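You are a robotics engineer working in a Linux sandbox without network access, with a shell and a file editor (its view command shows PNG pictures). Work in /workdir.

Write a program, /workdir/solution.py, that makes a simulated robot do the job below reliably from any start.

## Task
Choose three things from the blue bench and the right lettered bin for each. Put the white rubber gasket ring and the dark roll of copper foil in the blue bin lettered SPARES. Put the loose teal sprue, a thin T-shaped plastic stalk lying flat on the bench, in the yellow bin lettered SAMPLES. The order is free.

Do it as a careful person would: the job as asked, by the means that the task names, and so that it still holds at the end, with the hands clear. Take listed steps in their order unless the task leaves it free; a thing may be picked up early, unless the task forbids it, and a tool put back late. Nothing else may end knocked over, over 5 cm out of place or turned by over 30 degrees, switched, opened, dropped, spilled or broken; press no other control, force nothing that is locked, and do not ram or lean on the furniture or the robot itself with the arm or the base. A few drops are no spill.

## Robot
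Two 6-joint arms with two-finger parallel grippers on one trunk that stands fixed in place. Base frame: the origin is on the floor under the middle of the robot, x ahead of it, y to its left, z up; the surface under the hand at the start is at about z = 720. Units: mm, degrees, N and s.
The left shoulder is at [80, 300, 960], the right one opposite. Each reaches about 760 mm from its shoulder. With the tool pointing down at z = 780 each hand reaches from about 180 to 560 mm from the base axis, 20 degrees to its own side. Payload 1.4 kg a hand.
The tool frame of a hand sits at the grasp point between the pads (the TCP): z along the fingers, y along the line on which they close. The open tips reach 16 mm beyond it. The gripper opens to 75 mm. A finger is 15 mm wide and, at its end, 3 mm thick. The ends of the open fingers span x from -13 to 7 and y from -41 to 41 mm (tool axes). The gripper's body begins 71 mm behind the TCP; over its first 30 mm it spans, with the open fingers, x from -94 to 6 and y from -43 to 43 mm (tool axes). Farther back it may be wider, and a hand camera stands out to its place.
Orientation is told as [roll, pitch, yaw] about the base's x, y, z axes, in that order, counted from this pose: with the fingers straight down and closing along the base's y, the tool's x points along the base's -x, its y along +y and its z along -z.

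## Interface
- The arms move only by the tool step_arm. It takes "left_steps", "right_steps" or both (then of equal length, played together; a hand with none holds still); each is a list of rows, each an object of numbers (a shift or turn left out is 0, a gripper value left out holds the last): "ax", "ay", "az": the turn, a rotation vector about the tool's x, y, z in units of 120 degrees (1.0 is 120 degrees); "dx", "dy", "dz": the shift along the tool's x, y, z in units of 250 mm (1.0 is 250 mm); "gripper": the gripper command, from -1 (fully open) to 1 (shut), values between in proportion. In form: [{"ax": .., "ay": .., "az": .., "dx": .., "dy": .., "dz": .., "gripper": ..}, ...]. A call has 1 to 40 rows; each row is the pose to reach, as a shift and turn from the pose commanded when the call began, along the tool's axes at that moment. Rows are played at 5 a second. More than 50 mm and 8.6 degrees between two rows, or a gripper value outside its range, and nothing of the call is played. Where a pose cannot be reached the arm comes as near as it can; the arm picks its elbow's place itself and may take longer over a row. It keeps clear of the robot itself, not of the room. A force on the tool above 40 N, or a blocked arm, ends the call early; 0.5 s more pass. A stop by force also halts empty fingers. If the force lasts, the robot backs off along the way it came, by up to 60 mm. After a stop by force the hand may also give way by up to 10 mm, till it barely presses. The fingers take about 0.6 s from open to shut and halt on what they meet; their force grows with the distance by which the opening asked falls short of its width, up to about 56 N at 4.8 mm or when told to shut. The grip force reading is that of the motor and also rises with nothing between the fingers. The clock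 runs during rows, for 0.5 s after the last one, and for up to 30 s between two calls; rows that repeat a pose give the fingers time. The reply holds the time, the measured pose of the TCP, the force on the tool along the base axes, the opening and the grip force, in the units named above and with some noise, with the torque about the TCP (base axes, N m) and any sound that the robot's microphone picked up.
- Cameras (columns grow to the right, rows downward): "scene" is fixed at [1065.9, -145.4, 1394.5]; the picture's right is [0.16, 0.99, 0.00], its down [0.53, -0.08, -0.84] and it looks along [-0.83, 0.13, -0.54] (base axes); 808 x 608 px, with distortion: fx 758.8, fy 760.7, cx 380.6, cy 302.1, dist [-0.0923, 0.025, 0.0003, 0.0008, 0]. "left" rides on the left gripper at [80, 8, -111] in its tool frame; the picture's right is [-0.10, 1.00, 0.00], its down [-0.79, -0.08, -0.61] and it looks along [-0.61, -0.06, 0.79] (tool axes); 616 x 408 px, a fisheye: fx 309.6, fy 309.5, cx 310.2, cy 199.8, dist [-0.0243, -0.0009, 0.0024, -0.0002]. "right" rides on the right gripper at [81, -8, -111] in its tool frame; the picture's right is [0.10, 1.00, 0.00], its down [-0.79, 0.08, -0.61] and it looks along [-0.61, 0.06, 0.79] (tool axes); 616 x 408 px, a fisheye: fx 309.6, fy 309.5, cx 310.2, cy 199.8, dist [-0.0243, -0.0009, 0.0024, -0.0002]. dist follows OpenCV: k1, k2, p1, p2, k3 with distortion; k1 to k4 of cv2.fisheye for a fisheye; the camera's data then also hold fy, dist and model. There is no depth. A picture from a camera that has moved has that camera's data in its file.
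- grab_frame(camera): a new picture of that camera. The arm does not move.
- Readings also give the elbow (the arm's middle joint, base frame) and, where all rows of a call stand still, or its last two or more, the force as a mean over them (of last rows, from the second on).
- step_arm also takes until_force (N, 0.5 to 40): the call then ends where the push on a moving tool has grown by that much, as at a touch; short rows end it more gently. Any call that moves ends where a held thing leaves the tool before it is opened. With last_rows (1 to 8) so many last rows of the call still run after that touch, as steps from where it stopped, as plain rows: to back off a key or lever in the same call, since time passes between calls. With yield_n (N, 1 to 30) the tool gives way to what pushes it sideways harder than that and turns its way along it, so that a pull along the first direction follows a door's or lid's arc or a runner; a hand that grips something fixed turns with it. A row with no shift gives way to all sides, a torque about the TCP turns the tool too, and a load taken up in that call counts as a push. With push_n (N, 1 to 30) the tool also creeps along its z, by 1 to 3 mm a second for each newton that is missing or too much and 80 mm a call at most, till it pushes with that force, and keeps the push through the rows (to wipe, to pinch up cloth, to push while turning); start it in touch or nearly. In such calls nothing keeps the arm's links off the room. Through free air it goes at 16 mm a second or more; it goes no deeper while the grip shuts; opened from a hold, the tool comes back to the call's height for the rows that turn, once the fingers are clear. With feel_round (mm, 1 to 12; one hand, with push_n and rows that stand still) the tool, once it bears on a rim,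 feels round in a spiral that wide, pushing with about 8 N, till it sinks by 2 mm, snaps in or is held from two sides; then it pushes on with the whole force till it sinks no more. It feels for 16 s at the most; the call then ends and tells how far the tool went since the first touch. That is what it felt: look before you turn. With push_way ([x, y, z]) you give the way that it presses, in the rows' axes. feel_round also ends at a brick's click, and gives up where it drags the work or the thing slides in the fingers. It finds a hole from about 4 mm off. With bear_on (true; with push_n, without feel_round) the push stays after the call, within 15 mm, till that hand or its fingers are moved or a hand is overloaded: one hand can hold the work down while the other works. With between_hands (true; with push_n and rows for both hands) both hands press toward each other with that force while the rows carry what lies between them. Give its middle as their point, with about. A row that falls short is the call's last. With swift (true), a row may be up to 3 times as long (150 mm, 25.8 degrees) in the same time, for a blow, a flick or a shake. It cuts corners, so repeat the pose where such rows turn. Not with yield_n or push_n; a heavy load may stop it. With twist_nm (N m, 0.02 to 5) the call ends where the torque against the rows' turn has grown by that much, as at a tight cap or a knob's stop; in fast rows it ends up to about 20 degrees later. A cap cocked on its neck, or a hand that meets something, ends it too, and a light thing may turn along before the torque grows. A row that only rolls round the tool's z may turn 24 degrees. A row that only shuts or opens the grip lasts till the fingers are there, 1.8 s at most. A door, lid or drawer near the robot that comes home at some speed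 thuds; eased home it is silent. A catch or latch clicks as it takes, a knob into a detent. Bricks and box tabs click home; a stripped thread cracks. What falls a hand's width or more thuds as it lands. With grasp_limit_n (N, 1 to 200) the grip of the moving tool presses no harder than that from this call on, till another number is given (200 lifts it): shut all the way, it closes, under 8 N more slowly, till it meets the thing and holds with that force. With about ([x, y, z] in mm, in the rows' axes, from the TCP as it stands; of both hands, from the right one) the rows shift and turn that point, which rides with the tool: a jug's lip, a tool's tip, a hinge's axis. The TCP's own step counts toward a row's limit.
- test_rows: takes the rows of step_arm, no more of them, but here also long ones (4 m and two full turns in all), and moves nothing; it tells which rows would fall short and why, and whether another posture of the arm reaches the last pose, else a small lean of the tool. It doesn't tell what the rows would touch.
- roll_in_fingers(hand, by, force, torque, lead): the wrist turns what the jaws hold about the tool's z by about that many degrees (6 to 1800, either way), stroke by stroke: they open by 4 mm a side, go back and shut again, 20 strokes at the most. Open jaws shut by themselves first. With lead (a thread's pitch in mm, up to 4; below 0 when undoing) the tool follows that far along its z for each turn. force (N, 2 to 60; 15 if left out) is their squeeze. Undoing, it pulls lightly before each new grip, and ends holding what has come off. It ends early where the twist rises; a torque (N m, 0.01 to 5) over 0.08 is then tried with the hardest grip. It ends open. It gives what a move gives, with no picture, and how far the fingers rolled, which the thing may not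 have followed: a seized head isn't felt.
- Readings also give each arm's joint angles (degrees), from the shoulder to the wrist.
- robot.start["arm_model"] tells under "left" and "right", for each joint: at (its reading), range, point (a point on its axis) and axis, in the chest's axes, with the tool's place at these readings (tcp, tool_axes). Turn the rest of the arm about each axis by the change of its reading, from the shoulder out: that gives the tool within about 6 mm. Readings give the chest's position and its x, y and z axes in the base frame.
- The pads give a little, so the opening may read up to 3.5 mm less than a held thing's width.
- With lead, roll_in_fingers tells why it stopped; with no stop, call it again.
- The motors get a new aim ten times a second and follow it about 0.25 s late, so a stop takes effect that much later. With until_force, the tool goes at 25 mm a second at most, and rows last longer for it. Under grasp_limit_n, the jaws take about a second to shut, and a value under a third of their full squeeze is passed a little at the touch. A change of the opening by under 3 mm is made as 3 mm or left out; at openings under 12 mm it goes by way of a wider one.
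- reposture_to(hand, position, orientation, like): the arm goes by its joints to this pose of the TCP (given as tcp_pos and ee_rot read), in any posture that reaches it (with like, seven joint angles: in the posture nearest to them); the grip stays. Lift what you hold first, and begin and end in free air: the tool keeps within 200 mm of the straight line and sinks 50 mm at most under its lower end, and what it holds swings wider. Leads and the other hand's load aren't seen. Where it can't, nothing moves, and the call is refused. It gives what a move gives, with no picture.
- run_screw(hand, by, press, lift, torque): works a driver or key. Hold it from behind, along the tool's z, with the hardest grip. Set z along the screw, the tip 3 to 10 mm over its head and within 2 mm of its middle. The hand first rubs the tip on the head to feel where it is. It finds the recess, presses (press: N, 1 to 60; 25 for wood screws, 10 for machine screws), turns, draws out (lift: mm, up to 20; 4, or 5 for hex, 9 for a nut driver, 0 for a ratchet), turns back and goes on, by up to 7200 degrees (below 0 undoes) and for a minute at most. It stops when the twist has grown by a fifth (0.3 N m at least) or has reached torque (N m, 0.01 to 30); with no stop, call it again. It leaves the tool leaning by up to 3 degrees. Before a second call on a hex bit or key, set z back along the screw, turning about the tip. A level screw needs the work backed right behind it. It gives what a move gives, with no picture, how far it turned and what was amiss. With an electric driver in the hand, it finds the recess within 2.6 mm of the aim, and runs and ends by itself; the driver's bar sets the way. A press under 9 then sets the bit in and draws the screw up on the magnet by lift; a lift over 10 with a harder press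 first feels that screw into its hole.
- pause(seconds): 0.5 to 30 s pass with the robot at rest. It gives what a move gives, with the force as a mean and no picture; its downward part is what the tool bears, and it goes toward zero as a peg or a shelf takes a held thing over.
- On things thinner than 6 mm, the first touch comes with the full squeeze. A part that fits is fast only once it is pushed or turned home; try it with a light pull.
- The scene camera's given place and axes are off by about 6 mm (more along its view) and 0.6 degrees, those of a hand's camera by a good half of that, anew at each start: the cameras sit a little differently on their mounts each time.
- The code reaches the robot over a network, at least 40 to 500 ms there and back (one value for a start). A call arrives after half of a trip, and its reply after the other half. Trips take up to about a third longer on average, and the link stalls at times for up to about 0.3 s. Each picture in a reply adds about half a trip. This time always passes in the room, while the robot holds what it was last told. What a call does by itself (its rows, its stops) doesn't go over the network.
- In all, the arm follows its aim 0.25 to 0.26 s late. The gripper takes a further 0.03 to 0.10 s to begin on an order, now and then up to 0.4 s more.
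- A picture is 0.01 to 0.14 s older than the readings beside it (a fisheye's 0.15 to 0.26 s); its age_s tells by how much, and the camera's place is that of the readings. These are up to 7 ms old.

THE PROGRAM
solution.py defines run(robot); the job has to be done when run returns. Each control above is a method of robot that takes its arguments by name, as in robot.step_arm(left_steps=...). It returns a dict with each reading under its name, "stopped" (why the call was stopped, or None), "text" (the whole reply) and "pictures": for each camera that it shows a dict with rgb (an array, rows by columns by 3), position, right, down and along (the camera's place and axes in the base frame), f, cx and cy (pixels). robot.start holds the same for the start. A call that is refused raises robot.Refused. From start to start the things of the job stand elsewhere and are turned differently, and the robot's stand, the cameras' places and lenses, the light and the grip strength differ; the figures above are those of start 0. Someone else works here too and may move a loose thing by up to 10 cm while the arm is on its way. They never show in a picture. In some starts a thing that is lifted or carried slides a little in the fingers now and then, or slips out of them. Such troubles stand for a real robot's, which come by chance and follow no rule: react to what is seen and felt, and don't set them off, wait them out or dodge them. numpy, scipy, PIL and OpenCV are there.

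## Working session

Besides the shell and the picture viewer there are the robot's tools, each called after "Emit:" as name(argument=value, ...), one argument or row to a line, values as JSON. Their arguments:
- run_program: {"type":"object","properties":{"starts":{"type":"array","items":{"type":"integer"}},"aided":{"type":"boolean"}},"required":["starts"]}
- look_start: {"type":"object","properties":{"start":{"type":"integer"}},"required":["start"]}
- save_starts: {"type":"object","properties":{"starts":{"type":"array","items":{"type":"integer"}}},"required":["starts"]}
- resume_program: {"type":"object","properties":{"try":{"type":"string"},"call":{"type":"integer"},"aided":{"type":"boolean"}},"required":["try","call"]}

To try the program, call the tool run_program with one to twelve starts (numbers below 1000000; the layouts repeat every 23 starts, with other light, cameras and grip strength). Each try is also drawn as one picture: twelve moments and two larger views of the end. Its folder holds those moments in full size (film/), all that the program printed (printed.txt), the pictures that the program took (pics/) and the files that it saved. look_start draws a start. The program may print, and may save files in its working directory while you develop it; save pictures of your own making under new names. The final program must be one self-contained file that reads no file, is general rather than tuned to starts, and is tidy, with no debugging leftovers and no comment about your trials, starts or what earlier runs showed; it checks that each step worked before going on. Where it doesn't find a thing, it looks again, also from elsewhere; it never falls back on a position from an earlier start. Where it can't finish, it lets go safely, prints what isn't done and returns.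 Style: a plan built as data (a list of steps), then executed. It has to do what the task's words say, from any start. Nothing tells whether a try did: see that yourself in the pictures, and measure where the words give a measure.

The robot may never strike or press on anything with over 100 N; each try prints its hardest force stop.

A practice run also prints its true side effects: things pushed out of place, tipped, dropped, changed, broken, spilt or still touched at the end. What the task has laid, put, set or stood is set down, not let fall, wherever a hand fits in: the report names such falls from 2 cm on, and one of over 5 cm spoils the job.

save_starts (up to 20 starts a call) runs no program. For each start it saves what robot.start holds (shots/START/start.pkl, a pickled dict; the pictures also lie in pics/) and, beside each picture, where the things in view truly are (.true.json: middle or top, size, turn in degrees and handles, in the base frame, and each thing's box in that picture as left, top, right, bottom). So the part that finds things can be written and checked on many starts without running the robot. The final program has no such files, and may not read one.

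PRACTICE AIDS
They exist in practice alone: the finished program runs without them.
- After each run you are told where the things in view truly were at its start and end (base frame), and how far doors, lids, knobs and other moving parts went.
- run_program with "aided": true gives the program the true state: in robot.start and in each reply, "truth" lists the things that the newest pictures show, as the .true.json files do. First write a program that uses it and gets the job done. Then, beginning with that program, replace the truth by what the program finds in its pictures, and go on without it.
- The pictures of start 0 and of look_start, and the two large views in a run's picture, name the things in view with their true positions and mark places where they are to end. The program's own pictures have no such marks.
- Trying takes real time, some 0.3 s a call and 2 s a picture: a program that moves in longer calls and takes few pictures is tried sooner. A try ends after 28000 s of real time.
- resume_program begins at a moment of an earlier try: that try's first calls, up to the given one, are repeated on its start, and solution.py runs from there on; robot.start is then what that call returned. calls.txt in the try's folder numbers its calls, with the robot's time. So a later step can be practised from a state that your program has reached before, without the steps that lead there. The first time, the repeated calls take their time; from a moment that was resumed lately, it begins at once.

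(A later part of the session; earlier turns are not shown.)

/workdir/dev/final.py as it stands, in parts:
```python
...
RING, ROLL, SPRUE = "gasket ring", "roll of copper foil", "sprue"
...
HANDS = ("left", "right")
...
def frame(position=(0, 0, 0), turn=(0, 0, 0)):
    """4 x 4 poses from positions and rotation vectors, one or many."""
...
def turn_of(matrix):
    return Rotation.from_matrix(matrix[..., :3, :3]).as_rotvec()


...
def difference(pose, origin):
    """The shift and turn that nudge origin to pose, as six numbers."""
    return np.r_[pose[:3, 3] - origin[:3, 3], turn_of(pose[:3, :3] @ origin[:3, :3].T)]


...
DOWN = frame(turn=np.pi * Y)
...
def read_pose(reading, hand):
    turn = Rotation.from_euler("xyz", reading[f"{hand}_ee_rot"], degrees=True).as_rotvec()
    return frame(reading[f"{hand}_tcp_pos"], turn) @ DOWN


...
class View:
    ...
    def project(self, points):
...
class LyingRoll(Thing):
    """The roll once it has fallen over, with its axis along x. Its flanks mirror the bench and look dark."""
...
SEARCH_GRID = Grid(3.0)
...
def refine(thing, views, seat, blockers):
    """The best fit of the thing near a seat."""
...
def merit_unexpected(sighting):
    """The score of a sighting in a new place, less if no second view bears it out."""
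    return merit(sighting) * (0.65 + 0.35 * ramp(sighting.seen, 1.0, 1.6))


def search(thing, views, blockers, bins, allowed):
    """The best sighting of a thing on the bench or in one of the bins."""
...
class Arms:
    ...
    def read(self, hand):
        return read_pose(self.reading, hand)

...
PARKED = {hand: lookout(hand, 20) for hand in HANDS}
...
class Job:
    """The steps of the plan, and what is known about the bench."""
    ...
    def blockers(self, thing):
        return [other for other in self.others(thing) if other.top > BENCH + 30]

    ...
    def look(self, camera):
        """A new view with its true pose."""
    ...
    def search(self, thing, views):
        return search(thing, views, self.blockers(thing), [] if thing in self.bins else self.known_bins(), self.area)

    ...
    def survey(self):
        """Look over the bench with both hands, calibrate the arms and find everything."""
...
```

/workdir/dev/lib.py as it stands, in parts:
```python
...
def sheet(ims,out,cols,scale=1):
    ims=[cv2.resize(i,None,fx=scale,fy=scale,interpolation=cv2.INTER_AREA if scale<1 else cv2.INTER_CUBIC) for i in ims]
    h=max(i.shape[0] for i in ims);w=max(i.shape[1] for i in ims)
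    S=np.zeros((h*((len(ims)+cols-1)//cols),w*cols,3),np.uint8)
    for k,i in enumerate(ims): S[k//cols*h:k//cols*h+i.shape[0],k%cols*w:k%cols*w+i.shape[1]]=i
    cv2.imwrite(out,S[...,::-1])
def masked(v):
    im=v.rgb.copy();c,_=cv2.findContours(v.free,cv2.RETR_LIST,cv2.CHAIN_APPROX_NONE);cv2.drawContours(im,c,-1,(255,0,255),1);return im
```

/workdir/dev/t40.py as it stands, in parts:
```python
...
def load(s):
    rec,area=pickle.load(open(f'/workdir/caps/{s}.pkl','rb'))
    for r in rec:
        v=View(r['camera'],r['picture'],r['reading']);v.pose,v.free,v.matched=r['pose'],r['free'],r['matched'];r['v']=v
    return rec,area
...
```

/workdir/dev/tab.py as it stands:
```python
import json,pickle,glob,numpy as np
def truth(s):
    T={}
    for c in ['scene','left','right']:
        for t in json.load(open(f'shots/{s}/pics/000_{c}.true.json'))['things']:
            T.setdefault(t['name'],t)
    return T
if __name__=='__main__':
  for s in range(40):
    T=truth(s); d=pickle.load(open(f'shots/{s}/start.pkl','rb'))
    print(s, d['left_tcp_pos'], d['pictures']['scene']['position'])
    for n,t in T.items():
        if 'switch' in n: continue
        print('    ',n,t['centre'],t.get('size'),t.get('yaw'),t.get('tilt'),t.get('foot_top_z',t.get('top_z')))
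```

Emit:
run_program(
  starts=[2038,2039,2040,2041,2043,2044,2045,2046],
)

```text
start 2038: the program ran to its end; ended at 239 s after 114 calls; force stops 0; side effects: none; picture: runs/032_start2038/film.png
truly, at the start (base frame, mm): gasket ring middle [405.0, 315.0, 723.0]; spares bin middle [565.0, 170.0, 782.0], turned 76.0 degrees; roll of copper foil middle [527.0, -70.0, 762.0], turned 165.0 degrees; plastic sprue middle [389.0, -117.0, 723.0], turned -90.0 degrees; sample bin middle [446.0, -326.0, 782.0], turned -70.0 degrees; gasket pick middle [657.0, -302.0, 728.0], turned -86.0 degrees; white rag middle [645.0, -88.0, 724.0], its own corners [[658.0, -6.0, 728.0], [702.0, -151.0, 722.0], [618.0, -160.0, 724.0], [583.0, -38.0, 723.0]], 91% lying open; gasket tray middle [715.0, -530.0, 731.0], turned -90.0 degrees
truly, at the end (base frame, mm): gasket ring middle [513.0, 163.0, 727.0]; spares bin middle [565.0, 170.0, 782.0], turned 76.0 degrees; roll of copper foil middle [600.0, 172.0, 766.0], turned -107.0 degrees; plastic sprue middle [433.0, -331.0, 727.0], turned -71.0 degrees; sample bin middle [446.0, -326.0, 782.0], turned -71.0 degrees
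truly, parts that move: power switch of the foil press turns from 0 (shut) to 90 (open) degrees: 90 at the start, 90 to 90 on the way, 90 at the end; heat switch of the foil press turns from 0 (shut) to 90 (open) degrees: 90 at the start, 90 to 90 on the way, 90 at the end; heated die of the foil press slides from 0 (shut) to 56 (open) mm: -0 at the start, -0 to -0 on the way, -0 at the end

start 2039: the program ran to its end; ended at 237 s after 113 calls; force stops 0; side effects: none; picture: runs/032_start2039/film.png
truly, at the start (base frame, mm): gasket ring middle [405.0, 365.0, 723.0]; spares bin middle [461.0, 241.0, 782.0], turned -98.0 degrees; roll of copper foil middle [526.0, 1.0, 762.0], turned -45.0 degrees; plastic sprue middle [389.0, -67.0, 723.0], turned -90.0 degrees; sample bin middle [417.0, -246.0, 782.0], turned -174.0 degrees; gasket pick middle [657.0, -252.0, 728.0], turned -86.0 degrees; white rag middle [645.0, -38.0, 724.0], its own corners [[658.0, 44.0, 728.0], [702.0, -101.0, 722.0], [618.0, -110.0, 724.0], [583.0, 12.0, 723.0]], 91% lying open; gasket tray middle [715.0, -480.0, 731.0], turned -90.0 degrees
truly, at the end (base frame, mm): gasket ring middle [402.0, 230.0, 727.0]; spares bin middle [461.0, 241.0, 782.0], turned -98.0 degrees; roll of copper foil middle [497.0, 251.0, 766.0], turned 55.0 degrees; plastic sprue middle [395.0, -234.0, 727.0], turned -174.0 degrees; sample bin middle [417.0, -246.0, 782.0], turned -174.0 degrees
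truly, parts that move: power switch of the foil press turns from 0 (shut) to 90 (open) degrees: 90 at the start, 90 to 90 on the way, 90 at the end; heat switch of the foil press turns from 0 (shut) to 90 (open) degrees: 90 at the start, 90 to 90 on the way, 90 at the end; dwell switch of the foil press turns from 0 (shut) to 90 (open) degrees: 0 at the start, 0 to 0 on the way, 0 at the end; heated die of the foil press slides from 0 (shut) to 56 (open) mm: -0 at the start, -0 to -0 on the way, -0 at the end

start 2040: the program ran to its end; ended at 282 s after 113 calls; force stops 0; side effects: none; picture: runs/032_start2040/film.png
truly, at the start (base frame, mm): gasket ring middle [405.0, 315.0, 723.0]; spares bin middle [517.0, 186.0, 782.0], turned -179.0 degrees; roll of copper foil middle [530.0, -111.0, 762.0], turned 77.0 degrees; plastic sprue middle [389.0, -117.0, 723.0], turned -90.0 degrees; sample bin middle [499.0, -279.0, 782.0], turned -91.0 degrees; gasket pick middle [657.0, -302.0, 728.0], turned -86.0 degrees; white rag middle [645.0, -88.0, 724.0], its own corners [[658.0, -6.0, 728.0], [702.0, -151.0, 722.0], [618.0, -160.0, 724.0], [583.0, -38.0, 723.0]], 91% lying open; gasket tray middle [715.0, -530.0, 731.0], turned -90.0 degrees
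truly, at the end (base frame, mm): gasket ring middle [502.0, 240.0, 727.0]; spares bin middle [516.0, 186.0, 782.0], turned -179.0 degrees; roll of copper foil middle [543.0, 159.0, 766.0], turned 124.0 degrees; plastic sprue middle [489.0, -279.0, 727.0], turned -91.0 degrees; sample bin middle [499.0, -279.0, 782.0], turned -91.0 degrees
truly, parts that move: power switch of the foil press turns from 0 (shut) to 90 (open) degrees: 90 at the start, 90 to 90 on the way, 90 at the end; heat switch of the foil press turns from 0 (shut) to 90 (open) degrees: 90 at the start, 90 to 90 on the way, 90 at the end; heated die of the foil press slides from 0 (shut) to 56 (open) mm: -0 at the start, -0 to -0 on the way, -0 at the end

start 2041: the program ran to its end; ended at 255 s after 113 calls; force stops 0; side effects: none; picture: runs/032_start2041/film.png
truly, at the start (base frame, mm): gasket ring middle [405.0, 365.0, 723.0]; spares bin middle [534.0, 198.0, 782.0], turned -56.0 degrees; roll of copper foil middle [507.0, 9.0, 762.0], turned -60.0 degrees; plastic sprue middle [389.0, -67.0, 723.0], turned -90.0 degrees; sample bin middle [464.0, -337.0, 782.0], turned -123.0 degrees; gasket pick middle [657.0, -252.0, 728.0], turned -86.0 degrees; gasket tray middle [715.0, -480.0, 731.0], turned -90.0 degrees; white rag middle [645.0, -38.0, 724.0], its own corners [[658.0, 44.0, 728.0], [702.0, -101.0, 722.0], [618.0, -110.0, 724.0], [583.0, 12.0, 723.0]], 91% lying open
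truly, at the end (base frame, mm): gasket ring middle [497.0, 150.0, 727.0]; spares bin middle [533.0, 199.0, 782.0], turned -56.0 degrees; roll of copper foil middle [568.0, 202.0, 766.0], turned -55.0 degrees; plastic sprue middle [449.0, -330.0, 727.0], turned -123.0 degrees; sample bin middle [464.0, -337.0, 782.0], turned -123.0 degrees
truly, parts that move: power switch of the foil press turns from 0 (shut) to 90 (open) degrees: 90 at the start, 90 to 90 on the way, 90 at the end; heat switch of the foil press turns from 0 (shut) to 90 (open) degrees: 90 at the start, 90 to 90 on the way, 90 at the end; dwell switch of the foil press turns from 0 (shut) to 90 (open) degrees: 0 at the start, 0 to 0 on the way, 0 at the end; heated die of the foil press slides from 0 (shut) to 56 (open) mm: -0 at the start, -0 to -0 on the way, -0 at the end

start 2043: the program ran to its end; ended at 282 s after 118 calls; force stops 0; side effects: none; picture: runs/032_start2043/film.png
truly, at the start (base frame, mm): gasket ring middle [355.0, 365.0, 723.0]; spares bin middle [551.0, 255.0, 782.0], turned 162.0 degrees; roll of copper foil middle [463.0, -7.0, 762.0], turned 74.0 degrees; plastic sprue middle [339.0, -67.0, 723.0], turned -90.0 degrees; sample bin middle [464.0, -289.0, 782.0], turned 0.0 degrees; gasket pick middle [607.0, -252.0, 728.0], turned -86.0 degrees; gasket tray middle [665.0, -480.0, 731.0], turned -90.0 degrees; white rag middle [595.0, -38.0, 724.0], its own corners [[608.0, 44.0, 728.0], [652.0, -101.0, 722.0], [568.0, -110.0, 724.0], [533.0, 12.0, 723.0]], 91% lying open; power switch of the foil press middle [784.0, -395.0, 785.0], turned to 90.0 degrees (shut 0.0, open 90.0); heat switch of the foil press middle [784.0, -465.0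, 785.0], turned to 90.0 degrees (shut 0.0, open 90.0)
truly, at the end (base frame, mm): gasket ring middle [550.0, 201.0, 727.0]; spares bin middle [552.0, 255.0, 782.0], turned 162.0 degrees; roll of copper foil middle [581.0, 286.0, 766.0], turned 86.0 degrees; plastic sprue middle [467.0, -304.0, 727.0], turned 0.0 degrees; sample bin middle [464.0, -289.0, 782.0], turned 0.0 degrees; gasket pick middle [607.0, -252.0, 728.0], turned -86.0 degrees
truly, parts that move: power switch of the foil press turns from 0 (shut) to 90 (open) degrees: 90 at the start, 90 to 90 on the way, 90 at the end; heat switch of the foil press turns from 0 (shut) to 90 (open) degrees: 90 at the start, 90 to 90 on the way, 90 at the end; dwell switch of the foil press turns from 0 (shut) to 90 (open) degrees: 0 at the start, 0 to 0 on the way, 0 at the end; heated die of the foil press slides from 0 (shut) to 56 (open) mm: -0 at the start, -0 to -0 on the way, -0 at the end; stamp button of the foil press slides from 0 (shut) to 6 (open) mm: -0 at the start, -0 to -0 on the way, -0 at the end

start 2044: the program ran to its end; ended at 272 s after 114 calls; force stops 0; side effects: none; picture: runs/032_start2044/film.png
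truly, at the start (base frame, mm): gasket ring middle [405.0, 365.0, 723.0]; spares bin middle [487.0, 205.0, 782.0], turned -64.0 degrees; roll of copper foil middle [495.0, 11.0, 762.0], turned 110.0 degrees; plastic sprue middle [389.0, -67.0, 723.0], turned -90.0 degrees; sample bin middle [489.0, -298.0, 782.0], turned -18.0 degrees; gasket pick middle [657.0, -252.0, 728.0], turned -86.0 degrees; white rag middle [645.0, -38.0, 724.0], its own corners [[658.0, 44.0, 728.0], [702.0, -101.0, 722.0], [618.0, -110.0, 724.0], [583.0, 12.0, 723.0]], 91% lying open; gasket tray middle [715.0, -480.0, 731.0], turned -90.0 degrees
truly, at the end (base frame, mm): gasket ring middle [444.0, 161.0, 727.0]; spares bin middle [487.0, 205.0, 782.0], turned -63.0 degrees; roll of copper foil middle [523.0, 206.0, 766.0], turned 63.0 degrees; plastic sprue middle [486.0, -313.0, 727.0], turned -18.0 degrees; sample bin middle [489.0, -298.0, 782.0], turned -18.0 degrees
truly, parts that move: power switch of the foil press turns from 0 (shut) to 90 (open) degrees: 90 at the start, 90 to 90 on the way, 90 at the end; heat switch of the foil press turns from 0 (shut) to 90 (open) degrees: 90 at the start, 90 to 90 on the way, 90 at the end; dwell switch of the foil press turns from 0 (shut) to 90 (open) degrees: 0 at the start, 0 to 0 on the way, 0 at the end; heated die of the foil press slides from 0 (shut) to 56 (open) mm: -0 at the start, -0 to -0 on the way, -0 at the end

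start 2045: the program ran to its end; ended at 266 s after 114 calls; force stops 0; side effects: none; picture: runs/032_start2045/film.png
truly, at the start (base frame, mm): gasket ring middle [405.0, 365.0, 723.0]; spares bin middle [453.0, 193.0, 782.0], turned -20.0 degrees; roll of copper foil middle [514.0, -23.0, 762.0], turned 45.0 degrees; plastic sprue middle [389.0, -67.0, 723.0], turned -90.0 degrees; sample bin middle [482.0, -298.0, 782.0], turned 17.0 degrees; gasket pick middle [657.0, -252.0, 728.0], turned -86.0 degrees; white rag middle [645.0, -38.0, 724.0], its own corners [[658.0, 44.0, 728.0], [702.0, -101.0, 722.0], [618.0, -110.0, 724.0], [583.0, 12.0, 723.0]], 91% lying open; gasket tray middle [715.0, -480.0, 731.0], turned -90.0 degrees
truly, at the end (base frame, mm): gasket ring middle [455.0, 243.0, 727.0]; spares bin middle [453.0, 193.0, 782.0], turned -20.0 degrees; roll of copper foil middle [455.0, 147.0, 766.0], turned 55.0 degrees; plastic sprue middle [489.0, -309.0, 727.0], turned 17.0 degrees; sample bin middle [482.0, -298.0, 782.0], turned 17.0 degrees
truly, parts that move: power switch of the foil press turns from 0 (shut) to 90 (open) degrees: 90 at the start, 90 to 90 on the way, 90 at the end; heat switch of the foil press turns from 0 (shut) to 90 (open) degrees: 90 at the start, 90 to 90 on the way, 90 at the end; dwell switch of the foil press turns from 0 (shut) to 90 (open) degrees: 0 at the start, 0 to 0 on the way, 0 at the end; heated die of the foil press slides from 0 (shut) to 56 (open) mm: -0 at the start, -0 to -0 on the way, -0 at the end

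start 2046: the program ran to its end; ended at 258 s after 119 calls; force stops 0; side effects: none; picture: runs/032_start2046/film.png
truly, at the start (base frame, mm): gasket ring middle [405.0, 365.0, 723.0]; spares bin middle [553.0, 264.0, 782.0], turned 165.0 degrees; roll of copper foil middle [445.0, 9.0, 762.0], turned -115.0 degrees; plastic sprue middle [389.0, -67.0, 723.0], turned -90.0 degrees; sample bin middle [476.0, -236.0, 782.0], turned 71.0 degrees; gasket pick middle [657.0, -252.0, 728.0], turned -86.0 degrees; gasket tray middle [715.0, -480.0, 731.0], turned -90.0 degrees; white rag middle [645.0, -38.0, 724.0], its own corners [[658.0, 44.0, 728.0], [702.0, -101.0, 722.0], [618.0, -110.0, 724.0], [583.0, 12.0, 723.0]], 91% lying open
truly, at the end (base frame, mm): gasket ring middle [559.0, 212.0, 727.0]; spares bin middle [552.0, 264.0, 782.0], turned 165.0 degrees; roll of copper foil middle [579.0, 295.0, 766.0], turned -85.0 degrees; plastic sprue middle [462.0, -244.0, 727.0], turned -109.0 degrees; sample bin middle [476.0, -236.0, 782.0], turned 71.0 degrees
truly, parts that move: power switch of the foil press turns from 0 (shut) to 90 (open) degrees: 90 at the start, 90 to 90 on the way, 90 at the end; heat switch of the foil press turns from 0 (shut) to 90 (open) degrees: 90 at the start, 90 to 90 on the way, 90 at the end; dwell switch of the foil press turns from 0 (shut) to 90 (open) degrees: 0 at the start, 0 to 0 on the way, 0 at the end; heated die of the foil press slides from 0 (shut) to 56 (open) mm: -0 at the start, -0 to -0 on the way, -0 at the end
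```

```bash
cd /workdir; md5sum solution.py
```

```text
9aac863b75983ea5252f762b6e6be535  solution.py
```

Emit:
run_program(
  starts=[2047,2048,2049,2050,2051,2052,2088],
)

```text
start 2047: the program ran to its end; ended at 304 s after 135 calls; force stops 0; side effects: none; picture: runs/033_start2047/film.png
truly, at the start (base frame, mm): gasket ring middle [355.0, 365.0, 723.0]; spares bin middle [456.0, 198.0, 782.0], turned 90.0 degrees; roll of copper foil middle [488.0, -74.0, 762.0], turned -141.0 degrees; plastic sprue middle [339.0, -67.0, 723.0], turned -90.0 degrees; sample bin middle [412.0, -252.0, 782.0], turned -101.0 degrees; gasket pick middle [607.0, -252.0, 728.0], turned -86.0 degrees; gasket tray middle [665.0, -480.0, 731.0], turned -90.0 degrees; white rag middle [595.0, -38.0, 724.0], its own corners [[608.0, 44.0, 728.0], [652.0, -101.0, 722.0], [568.0, -110.0, 724.0], [533.0, 12.0, 723.0]], 91% lying open; power switch of the foil press middle [784.0, -395.0, 785.0], turned to 90.0 degrees (shut 0.0, open 90.0); heat switch of the foil press middle [784.0, -465.0, 785.0], turned to 90.0 degrees (shut 0.0, open 90.0)
truly, at the end (base frame, mm): gasket ring middle [410.0, 191.0, 727.0]; spares bin middle [456.0, 198.0, 782.0], turned 90.0 degrees; roll of copper foil middle [498.0, 187.0, 766.0], turned 169.0 degrees; plastic sprue middle [400.0, -248.0, 727.0], turned -101.0 degrees; sample bin middle [412.0, -252.0, 782.0], turned -101.0 degrees; gasket pick middle [607.0, -252.0, 728.0], turned -86.0 degrees
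truly, parts that move: power switch of the foil press turns from 0 (shut) to 90 (open) degrees: 90 at the start, 90 to 90 on the way, 90 at the end; heat switch of the foil press turns from 0 (shut) to 90 (open) degrees: 90 at the start, 90 to 90 on the way, 90 at the end; dwell switch of the foil press turns from 0 (shut) to 90 (open) degrees: 0 at the start, 0 to 0 on the way, 0 at the end; heated die of the foil press slides from 0 (shut) to 56 (open) mm: -0 at the start, -0 to -0 on the way, -0 at the end; stamp button of the foil press slides from 0 (shut) to 6 (open) mm: -0 at the start, -0 to -0 on the way, -0 at the end
Trying again, as the left hand was stopped in row 17 (left hand): the held thing left the tool; the commanded pose is now the measured one

start 2048: the program ran to its end; ended at 263 s after 112 calls; force stops 0; side effects: none; picture: runs/033_start2048/film.png
truly, at the start (base frame, mm): gasket ring middle [405.0, 315.0, 723.0]; spares bin middle [562.0, 165.0, 782.0], turned 4.0 degrees; roll of copper foil middle [392.0, -37.0, 762.0], turned -170.0 degrees; plastic sprue middle [389.0, -117.0, 723.0], turned -90.0 degrees; sample bin middle [496.0, -355.0, 782.0], turned -165.0 degrees; gasket pick middle [657.0, -302.0, 728.0], turned -86.0 degrees; white rag middle [645.0, -88.0, 724.0], its own corners [[658.0, -6.0, 728.0], [702.0, -151.0, 722.0], [618.0, -160.0, 724.0], [583.0, -38.0, 723.0]], 91% lying open; gasket tray middle [715.0, -530.0, 731.0], turned -90.0 degrees
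truly, at the end (base frame, mm): gasket ring middle [558.0, 111.0, 727.0]; spares bin middle [561.0, 164.0, 782.0], turned 4.0 degrees; roll of copper foil middle [575.0, 193.0, 766.0], turned -121.0 degrees; plastic sprue middle [495.0, -340.0, 727.0], turned -165.0 degrees; sample bin middle [496.0, -355.0, 782.0], turned -165.0 degrees
truly, parts that move: power switch of the foil press turns from 0 (shut) to 90 (open) degrees: 90 at the start, 90 to 90 on the way, 90 at the end; heat switch of the foil press turns from 0 (shut) to 90 (open) degrees: 90 at the start, 90 to 90 on the way, 90 at the end; heated die of the foil press slides from 0 (shut) to 56 (open) mm: -0 at the start, -0 to -0 on the way, -0 at the end; dwell switch of the foil press turns from 0 (shut) to 90 (open) degrees: 0 at the start, 0 to 0 on the way, 0 at the end

start 2049: the program ran to its end; ended at 600 s after 183 calls; force stops 0; side effects: foil roll was dropped, not set down; roll of copper foil was let fall 11 cm into its place; picture: runs/033_start2049/film.png
truly, at the start (base frame, mm): gasket ring middle [455.0, 365.0, 723.0]; spares bin middle [498.0, 176.0, 782.0], turned -9.0 degrees; roll of copper foil middle [565.0, -75.0, 762.0], turned -178.0 degrees; plastic sprue middle [439.0, -67.0, 723.0], turned -90.0 degrees; sample bin middle [520.0, -310.0, 782.0], turned -147.0 degrees; gasket pick middle [707.0, -252.0, 728.0], turned -86.0 degrees; white rag middle [695.0, -38.0, 724.0], its own corners [[708.0, 44.0, 728.0], [752.0, -101.0, 722.0], [668.0, -110.0, 724.0], [633.0, 12.0, 723.0]], 91% lying open; gasket tray middle [765.0, -480.0, 731.0], turned -90.0 degrees
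truly, at the end (base frame, mm): gasket ring middle [493.0, 225.0, 727.0]; spares bin middle [498.0, 176.0, 782.0], turned -8.0 degrees; roll of copper foil middle [713.0, -153.0, 750.0], turned 10.0 degrees; sample bin middle [515.0, -313.0, 782.0], turned -146.0 degrees
truly, parts that move: heated die of the foil press slides from 0 (shut) to 56 (open) mm: -0 at the start, -0 to -0 on the way, -0 at the end; power switch of the foil press turns from 0 (shut) to 90 (open) degrees: 90 at the start, 90 to 90 on the way, 90 at the end; heat switch of the foil press turns from 0 (shut) to 90 (open) degrees: 90 at the start, 90 to 90 on the way, 90 at the end; dwell switch of the foil press turns from 0 (shut) to 90 (open) degrees: 0 at the start, 0 to 0 on the way, 0 at the end
Trying again, as the left hand was stopped in row 12 (left hand): the held thing left the tool; the commanded pose is now the measured one
Trying again, as the right hand was stopped in row 19 (right hand): the held thing left the tool; the commanded pose is now the measured one
Not done: stow roll of copper foil SPARES bin: the roll of copper foil is nowhere to be seen
Not done: confirm roll of copper foil SPARES bin: the roll of copper foil is nowhere to be seen

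start 2050: the program ran to its end; ended at 249 s after 112 calls; force stops 0; side effects: none; picture: runs/033_start2050/film.png
truly, at the start (base frame, mm): gasket ring middle [405.0, 365.0, 723.0]; spares bin middle [446.0, 198.0, 782.0], turned -165.0 degrees; roll of copper foil middle [537.0, 1.0, 762.0], turned 154.0 degrees; plastic sprue middle [389.0, -67.0, 723.0], turned -90.0 degrees; sample bin middle [470.0, -337.0, 782.0], turned -106.0 degrees; gasket pick middle [657.0, -252.0, 728.0], turned -86.0 degrees; white rag middle [645.0, -38.0, 724.0], its own corners [[658.0, 44.0, 728.0], [702.0, -101.0, 722.0], [618.0, -110.0, 724.0], [583.0, 12.0, 723.0]], 91% lying open; gasket tray middle [715.0, -480.0, 731.0], turned -90.0 degrees
truly, at the end (base frame, mm): gasket ring middle [413.0, 249.0, 727.0]; spares bin middle [446.0, 198.0, 782.0], turned -165.0 degrees; roll of copper foil middle [478.0, 184.0, 766.0], turned 169.0 degrees; plastic sprue middle [457.0, -332.0, 727.0], turned -106.0 degrees; sample bin middle [470.0, -337.0, 782.0], turned -106.0 degrees
truly, parts that move: power switch of the foil press turns from 0 (shut) to 90 (open) degrees: 90 at the start, 90 to 90 on the way, 90 at the end; heat switch of the foil press turns from 0 (shut) to 90 (open) degrees: 90 at the start, 90 to 90 on the way, 90 at the end; dwell switch of the foil press turns from 0 (shut) to 90 (open) degrees: 0 at the start, 0 to 0 on the way, 0 at the end; heated die of the foil press slides from 0 (shut) to 56 (open) mm: -0 at the start, -0 to -0 on the way, -0 at the end

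start 2051: the program ran to its end; ended at 232 s after 113 calls; force stops 0; side effects: none; picture: runs/033_start2051/film.png
truly, at the start (base frame, mm): gasket ring middle [355.0, 365.0, 723.0]; spares bin middle [514.0, 207.0, 782.0], turned -92.0 degrees; roll of copper foil middle [461.0, 0.0, 762.0], turned 105.0 degrees; plastic sprue middle [339.0, -67.0, 723.0], turned -90.0 degrees; sample bin middle [401.0, -240.0, 782.0], turned -148.0 degrees; gasket pick middle [607.0, -252.0, 728.0], turned -86.0 degrees; gasket tray middle [665.0, -480.0, 731.0], turned -90.0 degrees; white rag middle [595.0, -38.0, 724.0], its own corners [[608.0, 44.0, 728.0], [652.0, -101.0, 722.0], [568.0, -110.0, 724.0], [533.0, 12.0, 723.0]], 91% lying open; power switch of the foil press middle [784.0, -395.0, 785.0], turned to 90.0 degrees (shut 0.0, open 90.0); heat switch of the foil press middle [784.0, -465.0, 785.0], turned to 90.0 degrees (shut 0.0, open 90.0)
truly, at the end (base frame, mm): gasket ring middle [461.0, 216.0, 727.0]; spares bin middle [514.0, 207.0, 782.0], turned -92.0 degrees; roll of copper foil middle [550.0, 189.0, 766.0], turned 43.0 degrees; plastic sprue middle [382.0, -237.0, 727.0], turned -146.0 degrees; sample bin middle [401.0, -240.0, 782.0], turned -148.0 degrees; gasket pick middle [607.0, -252.0, 728.0], turned -86.0 degrees
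truly, parts that move: power switch of the foil press turns from 0 (shut) to 90 (open) degrees: 90 at the start, 90 to 90 on the way, 90 at the end; heat switch of the foil press turns from 0 (shut) to 90 (open) degrees: 90 at the start, 90 to 90 on the way, 90 at the end; dwell switch of the foil press turns from 0 (shut) to 90 (open) degrees: 0 at the start, 0 to 0 on the way, 0 at the end; heated die of the foil press slides from 0 (shut) to 56 (open) mm: -0 at the start, -0 to -0 on the way, -0 at the end; stamp button of the foil press slides from 0 (shut) to 6 (open) mm: -0 at the start, -0 to -0 on the way, -0 at the end

start 2052: the program ran to its end; ended at 249 s after 113 calls; force stops 0; side effects: none; picture: runs/033_start2052/film.png
truly, at the start (base frame, mm): gasket ring middle [405.0, 315.0, 723.0]; spares bin middle [474.0, 152.0, 782.0], turned 62.0 degrees; roll of copper foil middle [535.0, -66.0, 762.0], turned 9.0 degrees; plastic sprue middle [389.0, -117.0, 723.0], turned -90.0 degrees; sample bin middle [479.0, -333.0, 782.0], turned 144.0 degrees; gasket pick middle [657.0, -302.0, 728.0], turned -86.0 degrees; white rag middle [645.0, -88.0, 724.0], its own corners [[658.0, -6.0, 728.0], [702.0, -151.0, 722.0], [618.0, -160.0, 724.0], [583.0, -38.0, 723.0]], 91% lying open; gasket tray middle [715.0, -530.0, 731.0], turned -90.0 degrees
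truly, at the end (base frame, mm): gasket ring middle [420.0, 158.0, 727.0]; spares bin middle [474.0, 152.0, 782.0], turned 62.0 degrees; roll of copper foil middle [515.0, 145.0, 766.0], turned 84.0 degrees; plastic sprue middle [467.0, -341.0, 727.0], turned -37.0 degrees; sample bin middle [479.0, -333.0, 782.0], turned 144.0 degrees
truly, parts that move: power switch of the foil press turns from 0 (shut) to 90 (open) degrees: 90 at the start, 90 to 90 on the way, 90 at the end; heat switch of the foil press turns from 0 (shut) to 90 (open) degrees: 90 at the start, 90 to 90 on the way, 90 at the end; heated die of the foil press slides from 0 (shut) to 56 (open) mm: -0 at the start, -0 to -0 on the way, -0 at the end; dwell switch of the foil press turns from 0 (shut) to 90 (open) degrees: 0 at the start, 0 to 0 on the way, 0 at the end

start 2088: the program ran to its end; ended at 260 s after 110 calls; force stops 0; side effects: none; picture: runs/033_start2088/film.png
truly, at the start (base frame, mm): gasket ring middle [28.0, 545.0, 723.0]; spares bin middle [288.0, 580.0, 782.0], turned 44.0 degrees; roll of copper foil middle [310.0, 327.0, 762.0], turned -59.0 degrees; plastic sprue middle [323.0, 228.0, 723.0], turned -45.0 degrees; sample bin middle [508.0, 105.0, 782.0], turned 48.0 degrees; white rag middle [483.0, 429.0, 724.0], its own corners [[434.0, 497.0, 728.0], [567.0, 425.0, 722.0], [515.0, 359.0, 724.0], [403.0, 421.0, 723.0]], 91% lying open; heated die of the foil press middle [560.0, 684.0, 977.0], slid to -0.0 (shut 0.0, open 56.0)
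truly, at the end (base frame, mm): gasket ring middle [320.0, 521.0, 727.0]; spares bin middle [289.0, 580.0, 782.0], turned 45.0 degrees; roll of copper foil middle [279.0, 606.0, 766.0], turned -56.0 degrees; plastic sprue middle [516.0, 83.0, 727.0], turned -131.0 degrees; sample bin middle [507.0, 104.0, 782.0], turned 48.0 degrees; white rag middle [483.0, 429.0, 724.0], its own corners [[434.0, 497.0, 728.0], [567.0, 425.0, 722.0], [515.0, 359.0, 724.0], [403.0, 421.0, 723.0]], 91% lying open; heated die of the foil press middle [560.0, 684.0, 977.0], slid to -0.0 (shut 0.0, open 56.0); gasket pick middle [643.0, 286.0, 728.0], turned -41.0 degrees
truly, parts that move: heated die of the foil press slides from 0 (shut) to 56 (open) mm: -0 at the start, -0 to -0 on the way, -0 at the end; power switch of the foil press turns from 0 (shut) to 90 (open) degrees: 90 at the start, 90 to 90 on the way, 90 at the end; heat switch of the foil press turns from 0 (shut) to 90 (open) degrees: 90 at the start, 90 to 90 on the way, 90 at the end; left red cupboard door turns from 0 (shut) to 105 (open) degrees: 0 at the start, 0 to 0 on the way, 0 at the end
```

View /workdir/runs/033_start2049/film.png

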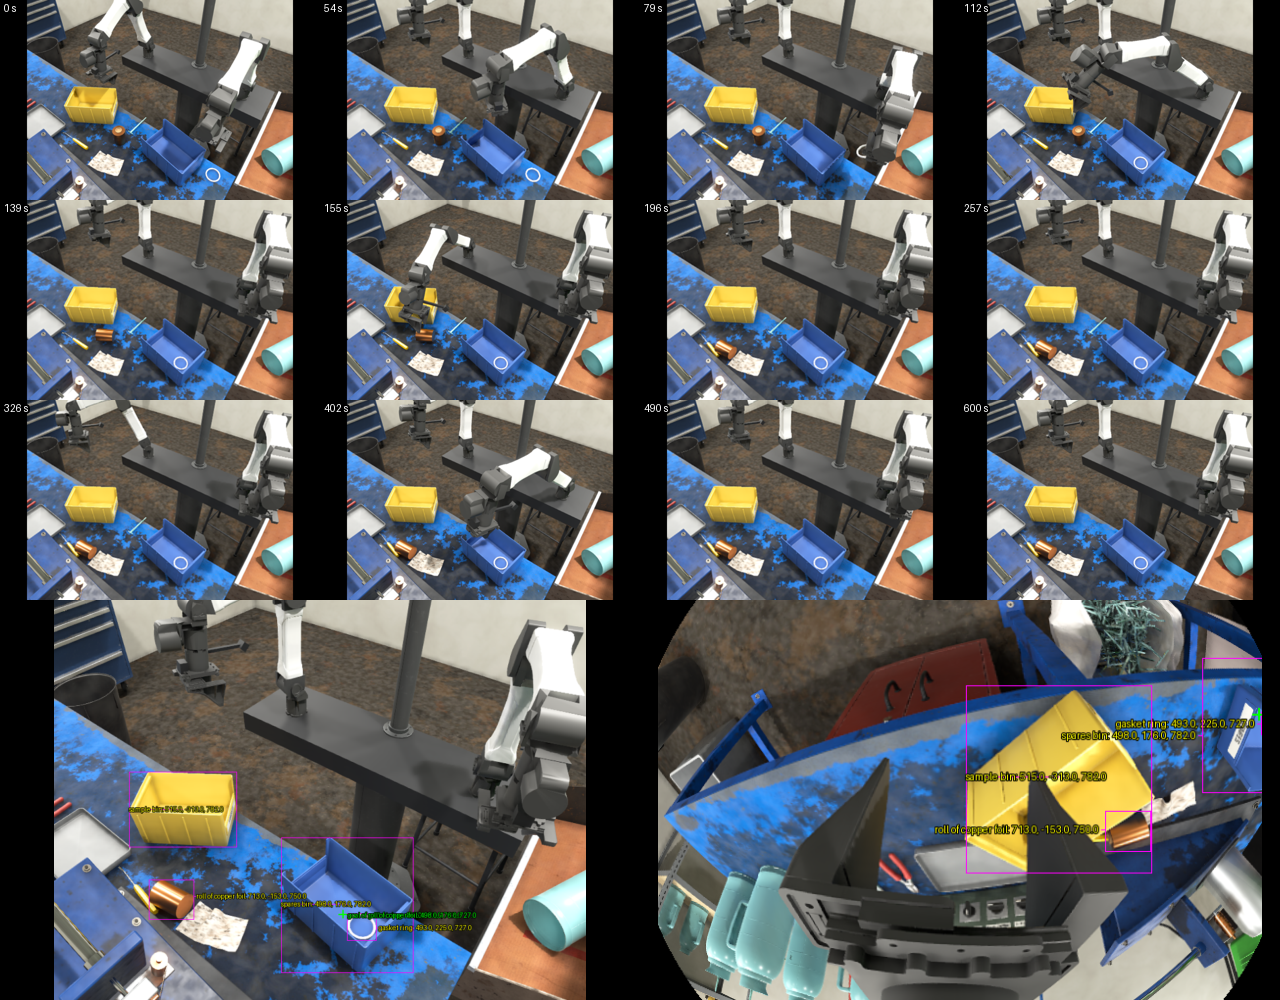

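```bash
cd /workdir; awk '{printf "%s:%s:%s ", $1,$2,substr($4,1,1)}' runs/033_start2049/calls.txt | cut -c500-1900; echo; ls runs/033_start2049/pics | grep png | tr '\n' ' '; cat dev/pic.py
```

```text
s 52:119.4:s 53:119.5:g 54:122.0:s 55:122.1:g 56:123.8:s 57:125.3:s 58:127.8:s 59:132.1:s 60:134.0:s 61:139.0:s 62:139.1:g 63:139.3:g 64:139.8:g 65:147.4:s 66:147.4:g 67:148.5:g 68:150.2:s 69:152.1:s 70:154.1:s 71:154.2:g 72:154.7:g 73:159.5:s 74:159.6:g 75:160.6:g 76:162.5:s 77:163.7:s 78:166.5:s 79:171.7:s 80:173.5:s 81:177.4:s 82:177.5:g 83:177.7:g 84:178.5:g 85:186.7:s 86:186.8:g 87:195.5:s 88:198.8:s 89:198.8:g 90:207.3:s 91:207.3:g 92:222.6:s 93:225.8:s 94:225.8:g 95:239.8:s 96:241.9:s 97:241.9:g 98:257.3:s 99:259.4:s 100:259.4:g 101:272.4:s 102:275.7:s 103:275.8:g 104:290.4:s 105:293.7:s 106:293.8:g 107:308.5:s 108:310.6:s 109:310.6:g 110:324.0:s 111:326.1:s 112:326.1:g 113:342.5:s 114:342.7:g 115:343.3:g 116:345.4:s 117:347.4:s 118:349.4:s 119:351.5:s 120:351.5:g 121:353.7:s 122:356.1:s 123:356.1:g 124:359.9:s 125:364.4:s 126:365.7:s 127:369.0:s 128:369.1:g 129:369.5:g 130:372.2:s 131:374.3:s 132:376.4:s 133:378.4:s 134:380.9:s 135:383.2:s 136:384.5:s 137:386.0:s 138:387.3:s 139:387.3:g 140:391.9:s 141:395.3:s 142:398.6:s 143:398.6:g 144:399.2:g 145:401.6:s 146:401.7:g 147:402.1:g 148:405.9:s 149:405.9:g 150:406.2:g 151:406.8:g 152:419.0:s 153:419.1:g 154:429.1:s 155:432.4:s 156:432.5:g 157:443.9:s 158:444.0:g 159:457.3:s 160:460.6:s 161:460.6:g 162:473.4:s 163:475.5:s 164:475.6:g 165:490.4:s 166:492.5:s 167:492.6:g 168:506.3:s 169:509.6:s 170:509.7:g 171:527.8:s 172:531

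000_left.png 000_right.png 000_scene.png 003_left.png 004_right.png 007_left.png 008_right.png 010_left.png 011_right.png 014_left.png 015_right.png 017_left.png 018_right.png 019_scene.png 023_left.png 024_scene.png 030_left.png 034_left.png 039_left.png 040_scene.png 052_left.png 057_left.png 058_scene.png 059_scene.png 064_left.png 066_left.png 075_scene.png 076_left.png 077_right.png 080_right.png 081_scene.png 085_right.png 086_scene.png 088_right.png 089_scene.png 097_scene.png 098_left.png 099_right.png 101_right.png 105_left.png 108_left.png 112_right.png 116_left.png 120_right.png 124_left.png 128_right.png 132_left.png 136_right.png 138_right.png 139_scene.png 144_right.png 147_right.png 153_right.png 154_scene.png 164_right.png 169_left.png 170_scene.png 172_left.png 173_scene.png 175_scene.png 176_left.png 177_right.png 179_right.png 183_left.png 185_left.png 189_right.png 192_left.png 196_right.png 199_left.png 203_right.png 206_left.png 210_right.png 212_right.png 213_scene.png # pic.py start call [call...] : sheet of the pictures taken at those calls in the latest run of that start
import pickle,glob,sys,numpy as np,cv2
d=sorted(glob.glob(f'/workdir/runs/*_start{sys.argv[1]}'))[-1]
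L=pickle.load(open(d+'/log.pkl','rb'))
ims=[]
for n in sys.argv[2:]:
    for cam,p in L[int(n)-1][2]['pictures'].items():
        im=cv2.resize(np.ascontiguousarray(p['rgb'][...,::-1]),(616,408),interpolation=cv2.INTER_AREA)
        cv2.putText(im,f'{n} {cam}',(5,18),0,.6,(0,255,255),2); ims.append(im)
k=2 if len(ims)<=4 else 3
while len(ims)%k: ims.append(0*ims[0])
cv2.imwrite('/workdir/view/a.png',np.vstack([np.hstack(ims[i:i+k]) for i in range(0,len(ims),k)]))
```

```bash
cd /workdir && cat runs/033_start2049/pics/101_right.json | tr -d ' \n' | cut -c1-700; echo; cat dev/lib.py; cat dev/t38.py; cat dev/t40.py; ls caps | head -30
```

```text
{"position":[455.0,-310.5,1012.2],"right":[-0.0382,0.9993,0.0074],"down":[0.6157,0.0177,0.7878],"along":[0.7869,0.0347,-0.616],"f":309.6,"cx":310.2,"cy":199.8,"fy":309.5,"dist":[-0.0243,-0.0009,0.0024,-0.0002],"model":"fisheye","age_s":0.233}

import sys,time,pickle,glob
sys.path.insert(0,'/workdir/dev')
for f in sorted(glob.glob('/workdir/src/p[0-9]*.py')): exec(compile(open(f).read(),f,'exec'))
cv2.setNumThreads(0);np.set_printoptions(precision=1,suppress=True,linewidth=200)
def loadset(s):
    L=pickle.load(open(f'/workdir/runs/004_start{s}/log.pkl','rb'));T={};V=[]
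    for w,r,rd in L:
        for t in r.get('truth',[]): T[t['name']]=t
        if w=='grab':
            for n,p in r['pictures'].items(): V.append(View(n,p,rd));V[-1].reading=rd
    return V,T
def sheet(ims,out,cols,scale=1):
    ims=[cv2.resize(i,None,fx=scale,fy=scale,interpolation=cv2.INTER_AREA if scale<1 else cv2.INTER_CUBIC) for i in ims]
    h=max(i.shape[0] for i in ims);w=max(i.shape[1] for i in ims)
    S=np.zeros((h*((len(ims)+cols-1)//cols),w*cols,3),np.uint8)
    for k,i in enumerate(ims): S[k//cols*h:k//cols*h+i.shape[0],k%cols*w:k%cols*w+i.shape[1]]=i
    cv2.imwrite(out,S[...,::-1])
def masked(v):
    im=v.rgb.copy();c,_=cv2.findContours(v.free,cv2.RETR_LIST,cv2.CHAIN_APPROX_NONE);cv2.drawContours(im,c,-1,(255,0,255),1);return im
# planner Monte Carlo with the roll displaced:  t38.py mode seed count
exec(open('/workdir/dev/lib.py').read())
from tab import truth
NAMES={'sample bin':SAMPLES,'spares bin':SPARES,'roll of copper foil':ROLL,'gasket ring':RING,'plastic sprue':SPRUE}
class Fake: start=pickle.load(open('/workdir/shots/0/start.pkl','rb'))
def job_for(s):
    T=truth(s)
    if s+23<40: T={**truth(s+23),**T}
    j=Job(Fake)
    for n,m in NAMES.items(): j.things[m].seat=frame(np.r_[T[n]['centre'][:2],BENCH],np.radians(T[n].get('yaw',0)+90)*Z)
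    x0,y0=T['gasket ring']['centre'][:2]
    j.paint=np.float32((SEARCH_GRID.x>x0-85)&(SEARCH_GRID.x<x0+190)&(SEARCH_GRID.y<y0+90)&(SEARCH_GRID.y>y0-900))
    return j
def chain(j,name,b):
    out=[]
    for _ in range(3):
        th=j.things[name]
        try: t=j.choose_transfer(th,j.things[b])
        except Trouble: return out+['NONE']
        g=th.grips[t.grip].pose
        out.append(f'{t.hand[0]} c{t.cost:.0f} ln{-np.degrees(np.arcsin(g[2,0])):.0f},{np.degrees(np.arcsin(g[2,1])):.0f}')
        th.seat=t.place.seat
        if j.things[b].holds(th.seat[:3,3]): return out
    return out+['LOOP']
if __name__=='__main__':
    mode=sys.argv[1]; rng=np.random.default_rng(int(sys.argv[2]))
    for s in [s for s in range(23) if s!=18][int(sys.argv[2])%2::2]:
        try: j=job_for(s)
        except KeyError: continue
        t0=time.time(); r0=chain(j,RING,SPARES); home=j.things[ROLL].seat; res=[]
        for k in range(int(sys.argv[3])):
            if mode=='lying': j.things[ROLL]=LyingRoll(ROLL)
            th=j.things[ROLL]
            while True:
                a=rng.uniform(0,6.3); p=home[:3,3]+rng.uniform(60,100)*np.array([np.cos(a),np.sin(a),0])
                th.seat=frame(p,rng.uniform(0,6.3)*Z)
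                room=room_around(transform(th.seat,th.hull),j.others(th))
                if room>8 and not any(b.holds(p) for b in j.bins) and p[0]>330: break
            c=chain(j,ROLL,SPARES)
            rad=min(np.hypot(p[0]-60,p[1]-y) for y in (300,-300))
            res.append('.' if len(c)==1 and c[0]!='NONE' else f"[{' > '.join(c)} room{room:.0f} r{rad:.0f}]")
        print(s,r0,*res,f'{time.time()-t0:.0f}s',flush=True)
exec(open('/workdir/dev/lib.py').read())
exec(sys.argv[1])
def load(s):
    rec,area=pickle.load(open(f'/workdir/caps/{s}.pkl','rb'))
    for r in rec:
        v=View(r['camera'],r['picture'],r['reading']);v.pose,v.free,v.matched=r['pose'],r['free'],r['matched'];r['v']=v
    return rec,area
for s in sys.argv[2:]:
    rec,area=load(s);groups={}
    bins=[Bin(SAMPLES,'yellow'),Bin(SPARES,'blue')]
    for b in bins: b.seat=rec[-1]['seats'][b.name]
    for r in rec:
        t=r['truth'][ROLL]
        if r['held']!=ROLL and t['centre'][2]<770: groups.setdefault((*np.round(np.array(t['centre'][:2])/6),t['tilt']>45),[]).append(r)
    for key,g in groups.items():
        t=g[0]['truth'][ROLL];print(s,t['centre'],t['yaw'],t['tilt'],[r['n'] for r in g])
        if key[2]:
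            L=LyingRoll(ROLL);seat=frame(np.r_[t['centre'][:2],t['centre'][2]-30],np.radians(t['yaw']+90)*Z);out=[]
            for r in g:
                q=refine(L,[r['v']],seat,bins)
                if q.seen>0.5: out.append(f"{r['camera'][0]}{q.score:.2f}({q.seat[0,3]-seat[0,3]:.0f},{q.seat[1,3]-seat[1,3]:.0f},{np.degrees(difference(q.seat,seat)[5]):.0f})")
            print('    ',*out)
        for k in range(0,min(len(g),9),3):
            V=[r['v'] for r in g[k:k+3]];out=[]
            for T in (Roll(ROLL),LyingRoll(ROLL)):
                q=search(T,V,bins,bins,area)
                out.append(f"{type(T).__name__} {merit_unexpected(q):.2f} "+('-' if q.seat is None else f"off{np.linalg.norm(q.seat[:2,3]-t['centre'][:2]):.0f}"))
            print('      search',[v.camera[0] for v in V],*out)
225.pkl
226.pkl
228.pkl
area1002.pkl
area1004.pkl
area1007.pkl
area1012.pkl
area1014.pkl
areat240.pkl
paint016_start225.pkl
paint016_start226.pkl
paint016_start227.pkl
paint016_start228.pkl
paint017_start1000.pkl
paint017_start1001.pkl
paint017_start1002.pkl
paint017_start1003.pkl
paint017_start1004.pkl
paint017_start1005.pkl
paint017_start1006.pkl
paint017_start1007.pkl
paint018_start1008.pkl
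paint018_start1009.pkl
paint018_start1010.pkl
paint018_start1011.pkl
paint018_start1012.pkl
paint018_start1013.pkl
paint018_start1014.pkl
paint018_start1015.pkl
paint019_start230.pkl
```

```bash
cd /workdir && cat > dev/frompics.py <<'E'
# rebuild a Job (survey + later views) from a run's pics/ folder
exec(open('/workdir/dev/lib.py').read())
import json,os
from PIL import Image
S0=pickle.load(open('/workdir/shots/0/start.pkl','rb'))
def campose(p): return frame(p['position'],turn_of(np.array([p['right'],p['down'],p['along']],float).T))
MOUNT={h:np.linalg.inv(read_pose(S0,h))@campose(S0['pictures'][h]) for h in HANDS}
def reading_for(tools,gaps):
    r={}
    for h in HANDS:
        r[f'{h}_tcp_pos']=tools[h][:3,3]; r[f'{h}_ee_rot']=Rotation.from_matrix((tools[h]@np.linalg.inv(DOWN))[:3,:3]).as_euler('xyz',degrees=True); r[f'{h}_gripper_width']=gaps[h]
    return r
def pics(run):
    out=[]
    for f in sorted(glob.glob(f'/workdir/runs/{run}/pics/*.png')):
        n,cam=os.path.basename(f)[:-4].split('_'); p=json.load(open(f[:-4]+'.json')); p['rgb']=np.array(Image.open(f).convert('RGB')); out.append((int(n),cam,p))
    return out
class Player:
    def __init__(s,run):
        s.P=pics(run); s.start=S0; s.queue=[]
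    def grab_frame(s,camera):
        n,cam,p=s.queue.pop(0); assert cam==camera; return {'pictures':{cam:p}}
def rebuilt(run):
    R=Player(run); j=Job(R); sv=[x for x in R.P if x[0]>0][:11]; R.queue=list(sv)
    pairs=iter(zip(sv[0:10:2],sv[1:10:2]))
    def travel(*a,**k):
        pr=next(pairs); j.arms.reading=reading_for({c:campose(p)@np.linalg.inv(MOUNT[c]) for _,c,p in pr},{h:0 for h in HANDS})
    j.arms.travel=travel; j.survey(); return j,R
def later(j,R,n,gaps):
    x=[x for x in R.P if x[0]==n][0]; tools=dict(PARKED)
    if x[1]!='scene': tools[x[1]]=campose(x[2])@np.linalg.inv(MOUNT[x[1]])
    j.arms.reading=reading_for(tools,gaps); R.queue=[x]; return j.look(x[1])
E
cat > dev/t48.py <<'E'
exec(open('/workdir/dev/frompics.py').read())
j,R=rebuilt('033_start2049')
for n,t in j.things.items(): print(n,t.seat[:3,3])
j.things[ROLL].seat=None
V=[later(j,R,n,{h:75 for h in HANDS}) for n in (97,98,99,101,105,108,112,116,120,124,128,132,136)]
L=LyingRoll(ROLL);seat=frame((713,-153,720),np.radians(100)*Z)
col,row=((seat[:2,3]-SEARCH_GRID.low)/3).astype(int);print('in area',j.area[row,col],'area x max at that y',SEARCH_GRID.x[row][j.area[row]].max())
B=j.blockers(L);ims=[]
for v in V:
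    q=refine(L,[v],seat,B);print(v.camera,v.matched,f'{q.score:.2f}/{q.seen:.2f}',q.seat[:2,3]-seat[:2,3],round(np.degrees(difference(q.seat,seat)[5])))
    if q.seen>.3:
        c=v.project(seat[:3,3][None]+30*Z)[0].astype(int);im=masked(v)
        ims.append(np.vstack([cv2.getRectSubPix(x,(120,120),tuple(map(float,c))) for x in (im,cv2.cvtColor(np.uint8(255*v.maps['brown']),cv2.COLOR_GRAY2RGB),cv2.cvtColor(np.uint8(np.clip(128+255*v.maps['paint'],0,255)),cv2.COLOR_GRAY2RGB))]))
for name,A in (('area',j.area),('all',np.ones_like(j.area))):
    for k in (3,4,len(V)):
        q=search(L,V[:k],B,j.bins,A);print(name,k,f'{merit_unexpected(q):.2f} {q.score:.2f}/{q.seen:.2f}',None if q.seat is None else q.seat[:3,3])
sheet(ims,'/workdir/view/a.png',len(ims),1.3)
E
python3 dev/t48.py
```

```text
SAMPLES bin [ 534.3 -301.7  720. ]
SPARES bin [500.3 178.1 720. ]
roll of copper foil [571.2 -68.2 720. ]
gasket ring [451.5 364.1 720. ]
sprue [448.6 -64.5 720. ]
in area True area x max at that y 744.0
scene True 0.44/1.00 [ 8.3 12.3] 4
left True 0.57/1.00 [10.  11.2] 0
right True 0.39/0.42 [17.3 12.2] -11
right True 0.49/0.88 [5.9 9.5] -3
left True 0.61/0.58 [ 8.1 12.1] 2
left True 0.00/0.00 [0. 0.] 0
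right True 0.59/0.54 [ 5.7 13.3] -1
left True 0.64/1.00 [ 5.6 15.2] 1
right True 0.46/0.35 [-0.7 11.7] 7
left True 0.00/0.00 [0. 0.] 0
right True 0.00/0.00 [0. 0.] 0
left True 0.00/0.00 [0. 0.] 0
right True 0.40/0.35 [ 0.6 10.7] 3
area 3 0.26 0.26/2.62 [ 729.7 -121.6  720. ]
area 4 0.24 0.24/3.42 [ 731.6 -127.6  720. ]
area 13 0.25 0.25/6.16 [ 709.7 -128.3  720. ]
all 3 0.26 0.26/2.62 [ 729.7 -121.6  720. ]
all 4 0.24 0.24/3.42 [ 731.6 -127.6  720. ]
all 13 0.21 0.21/2.46 [ 536.4 -209.6  724. ]
```

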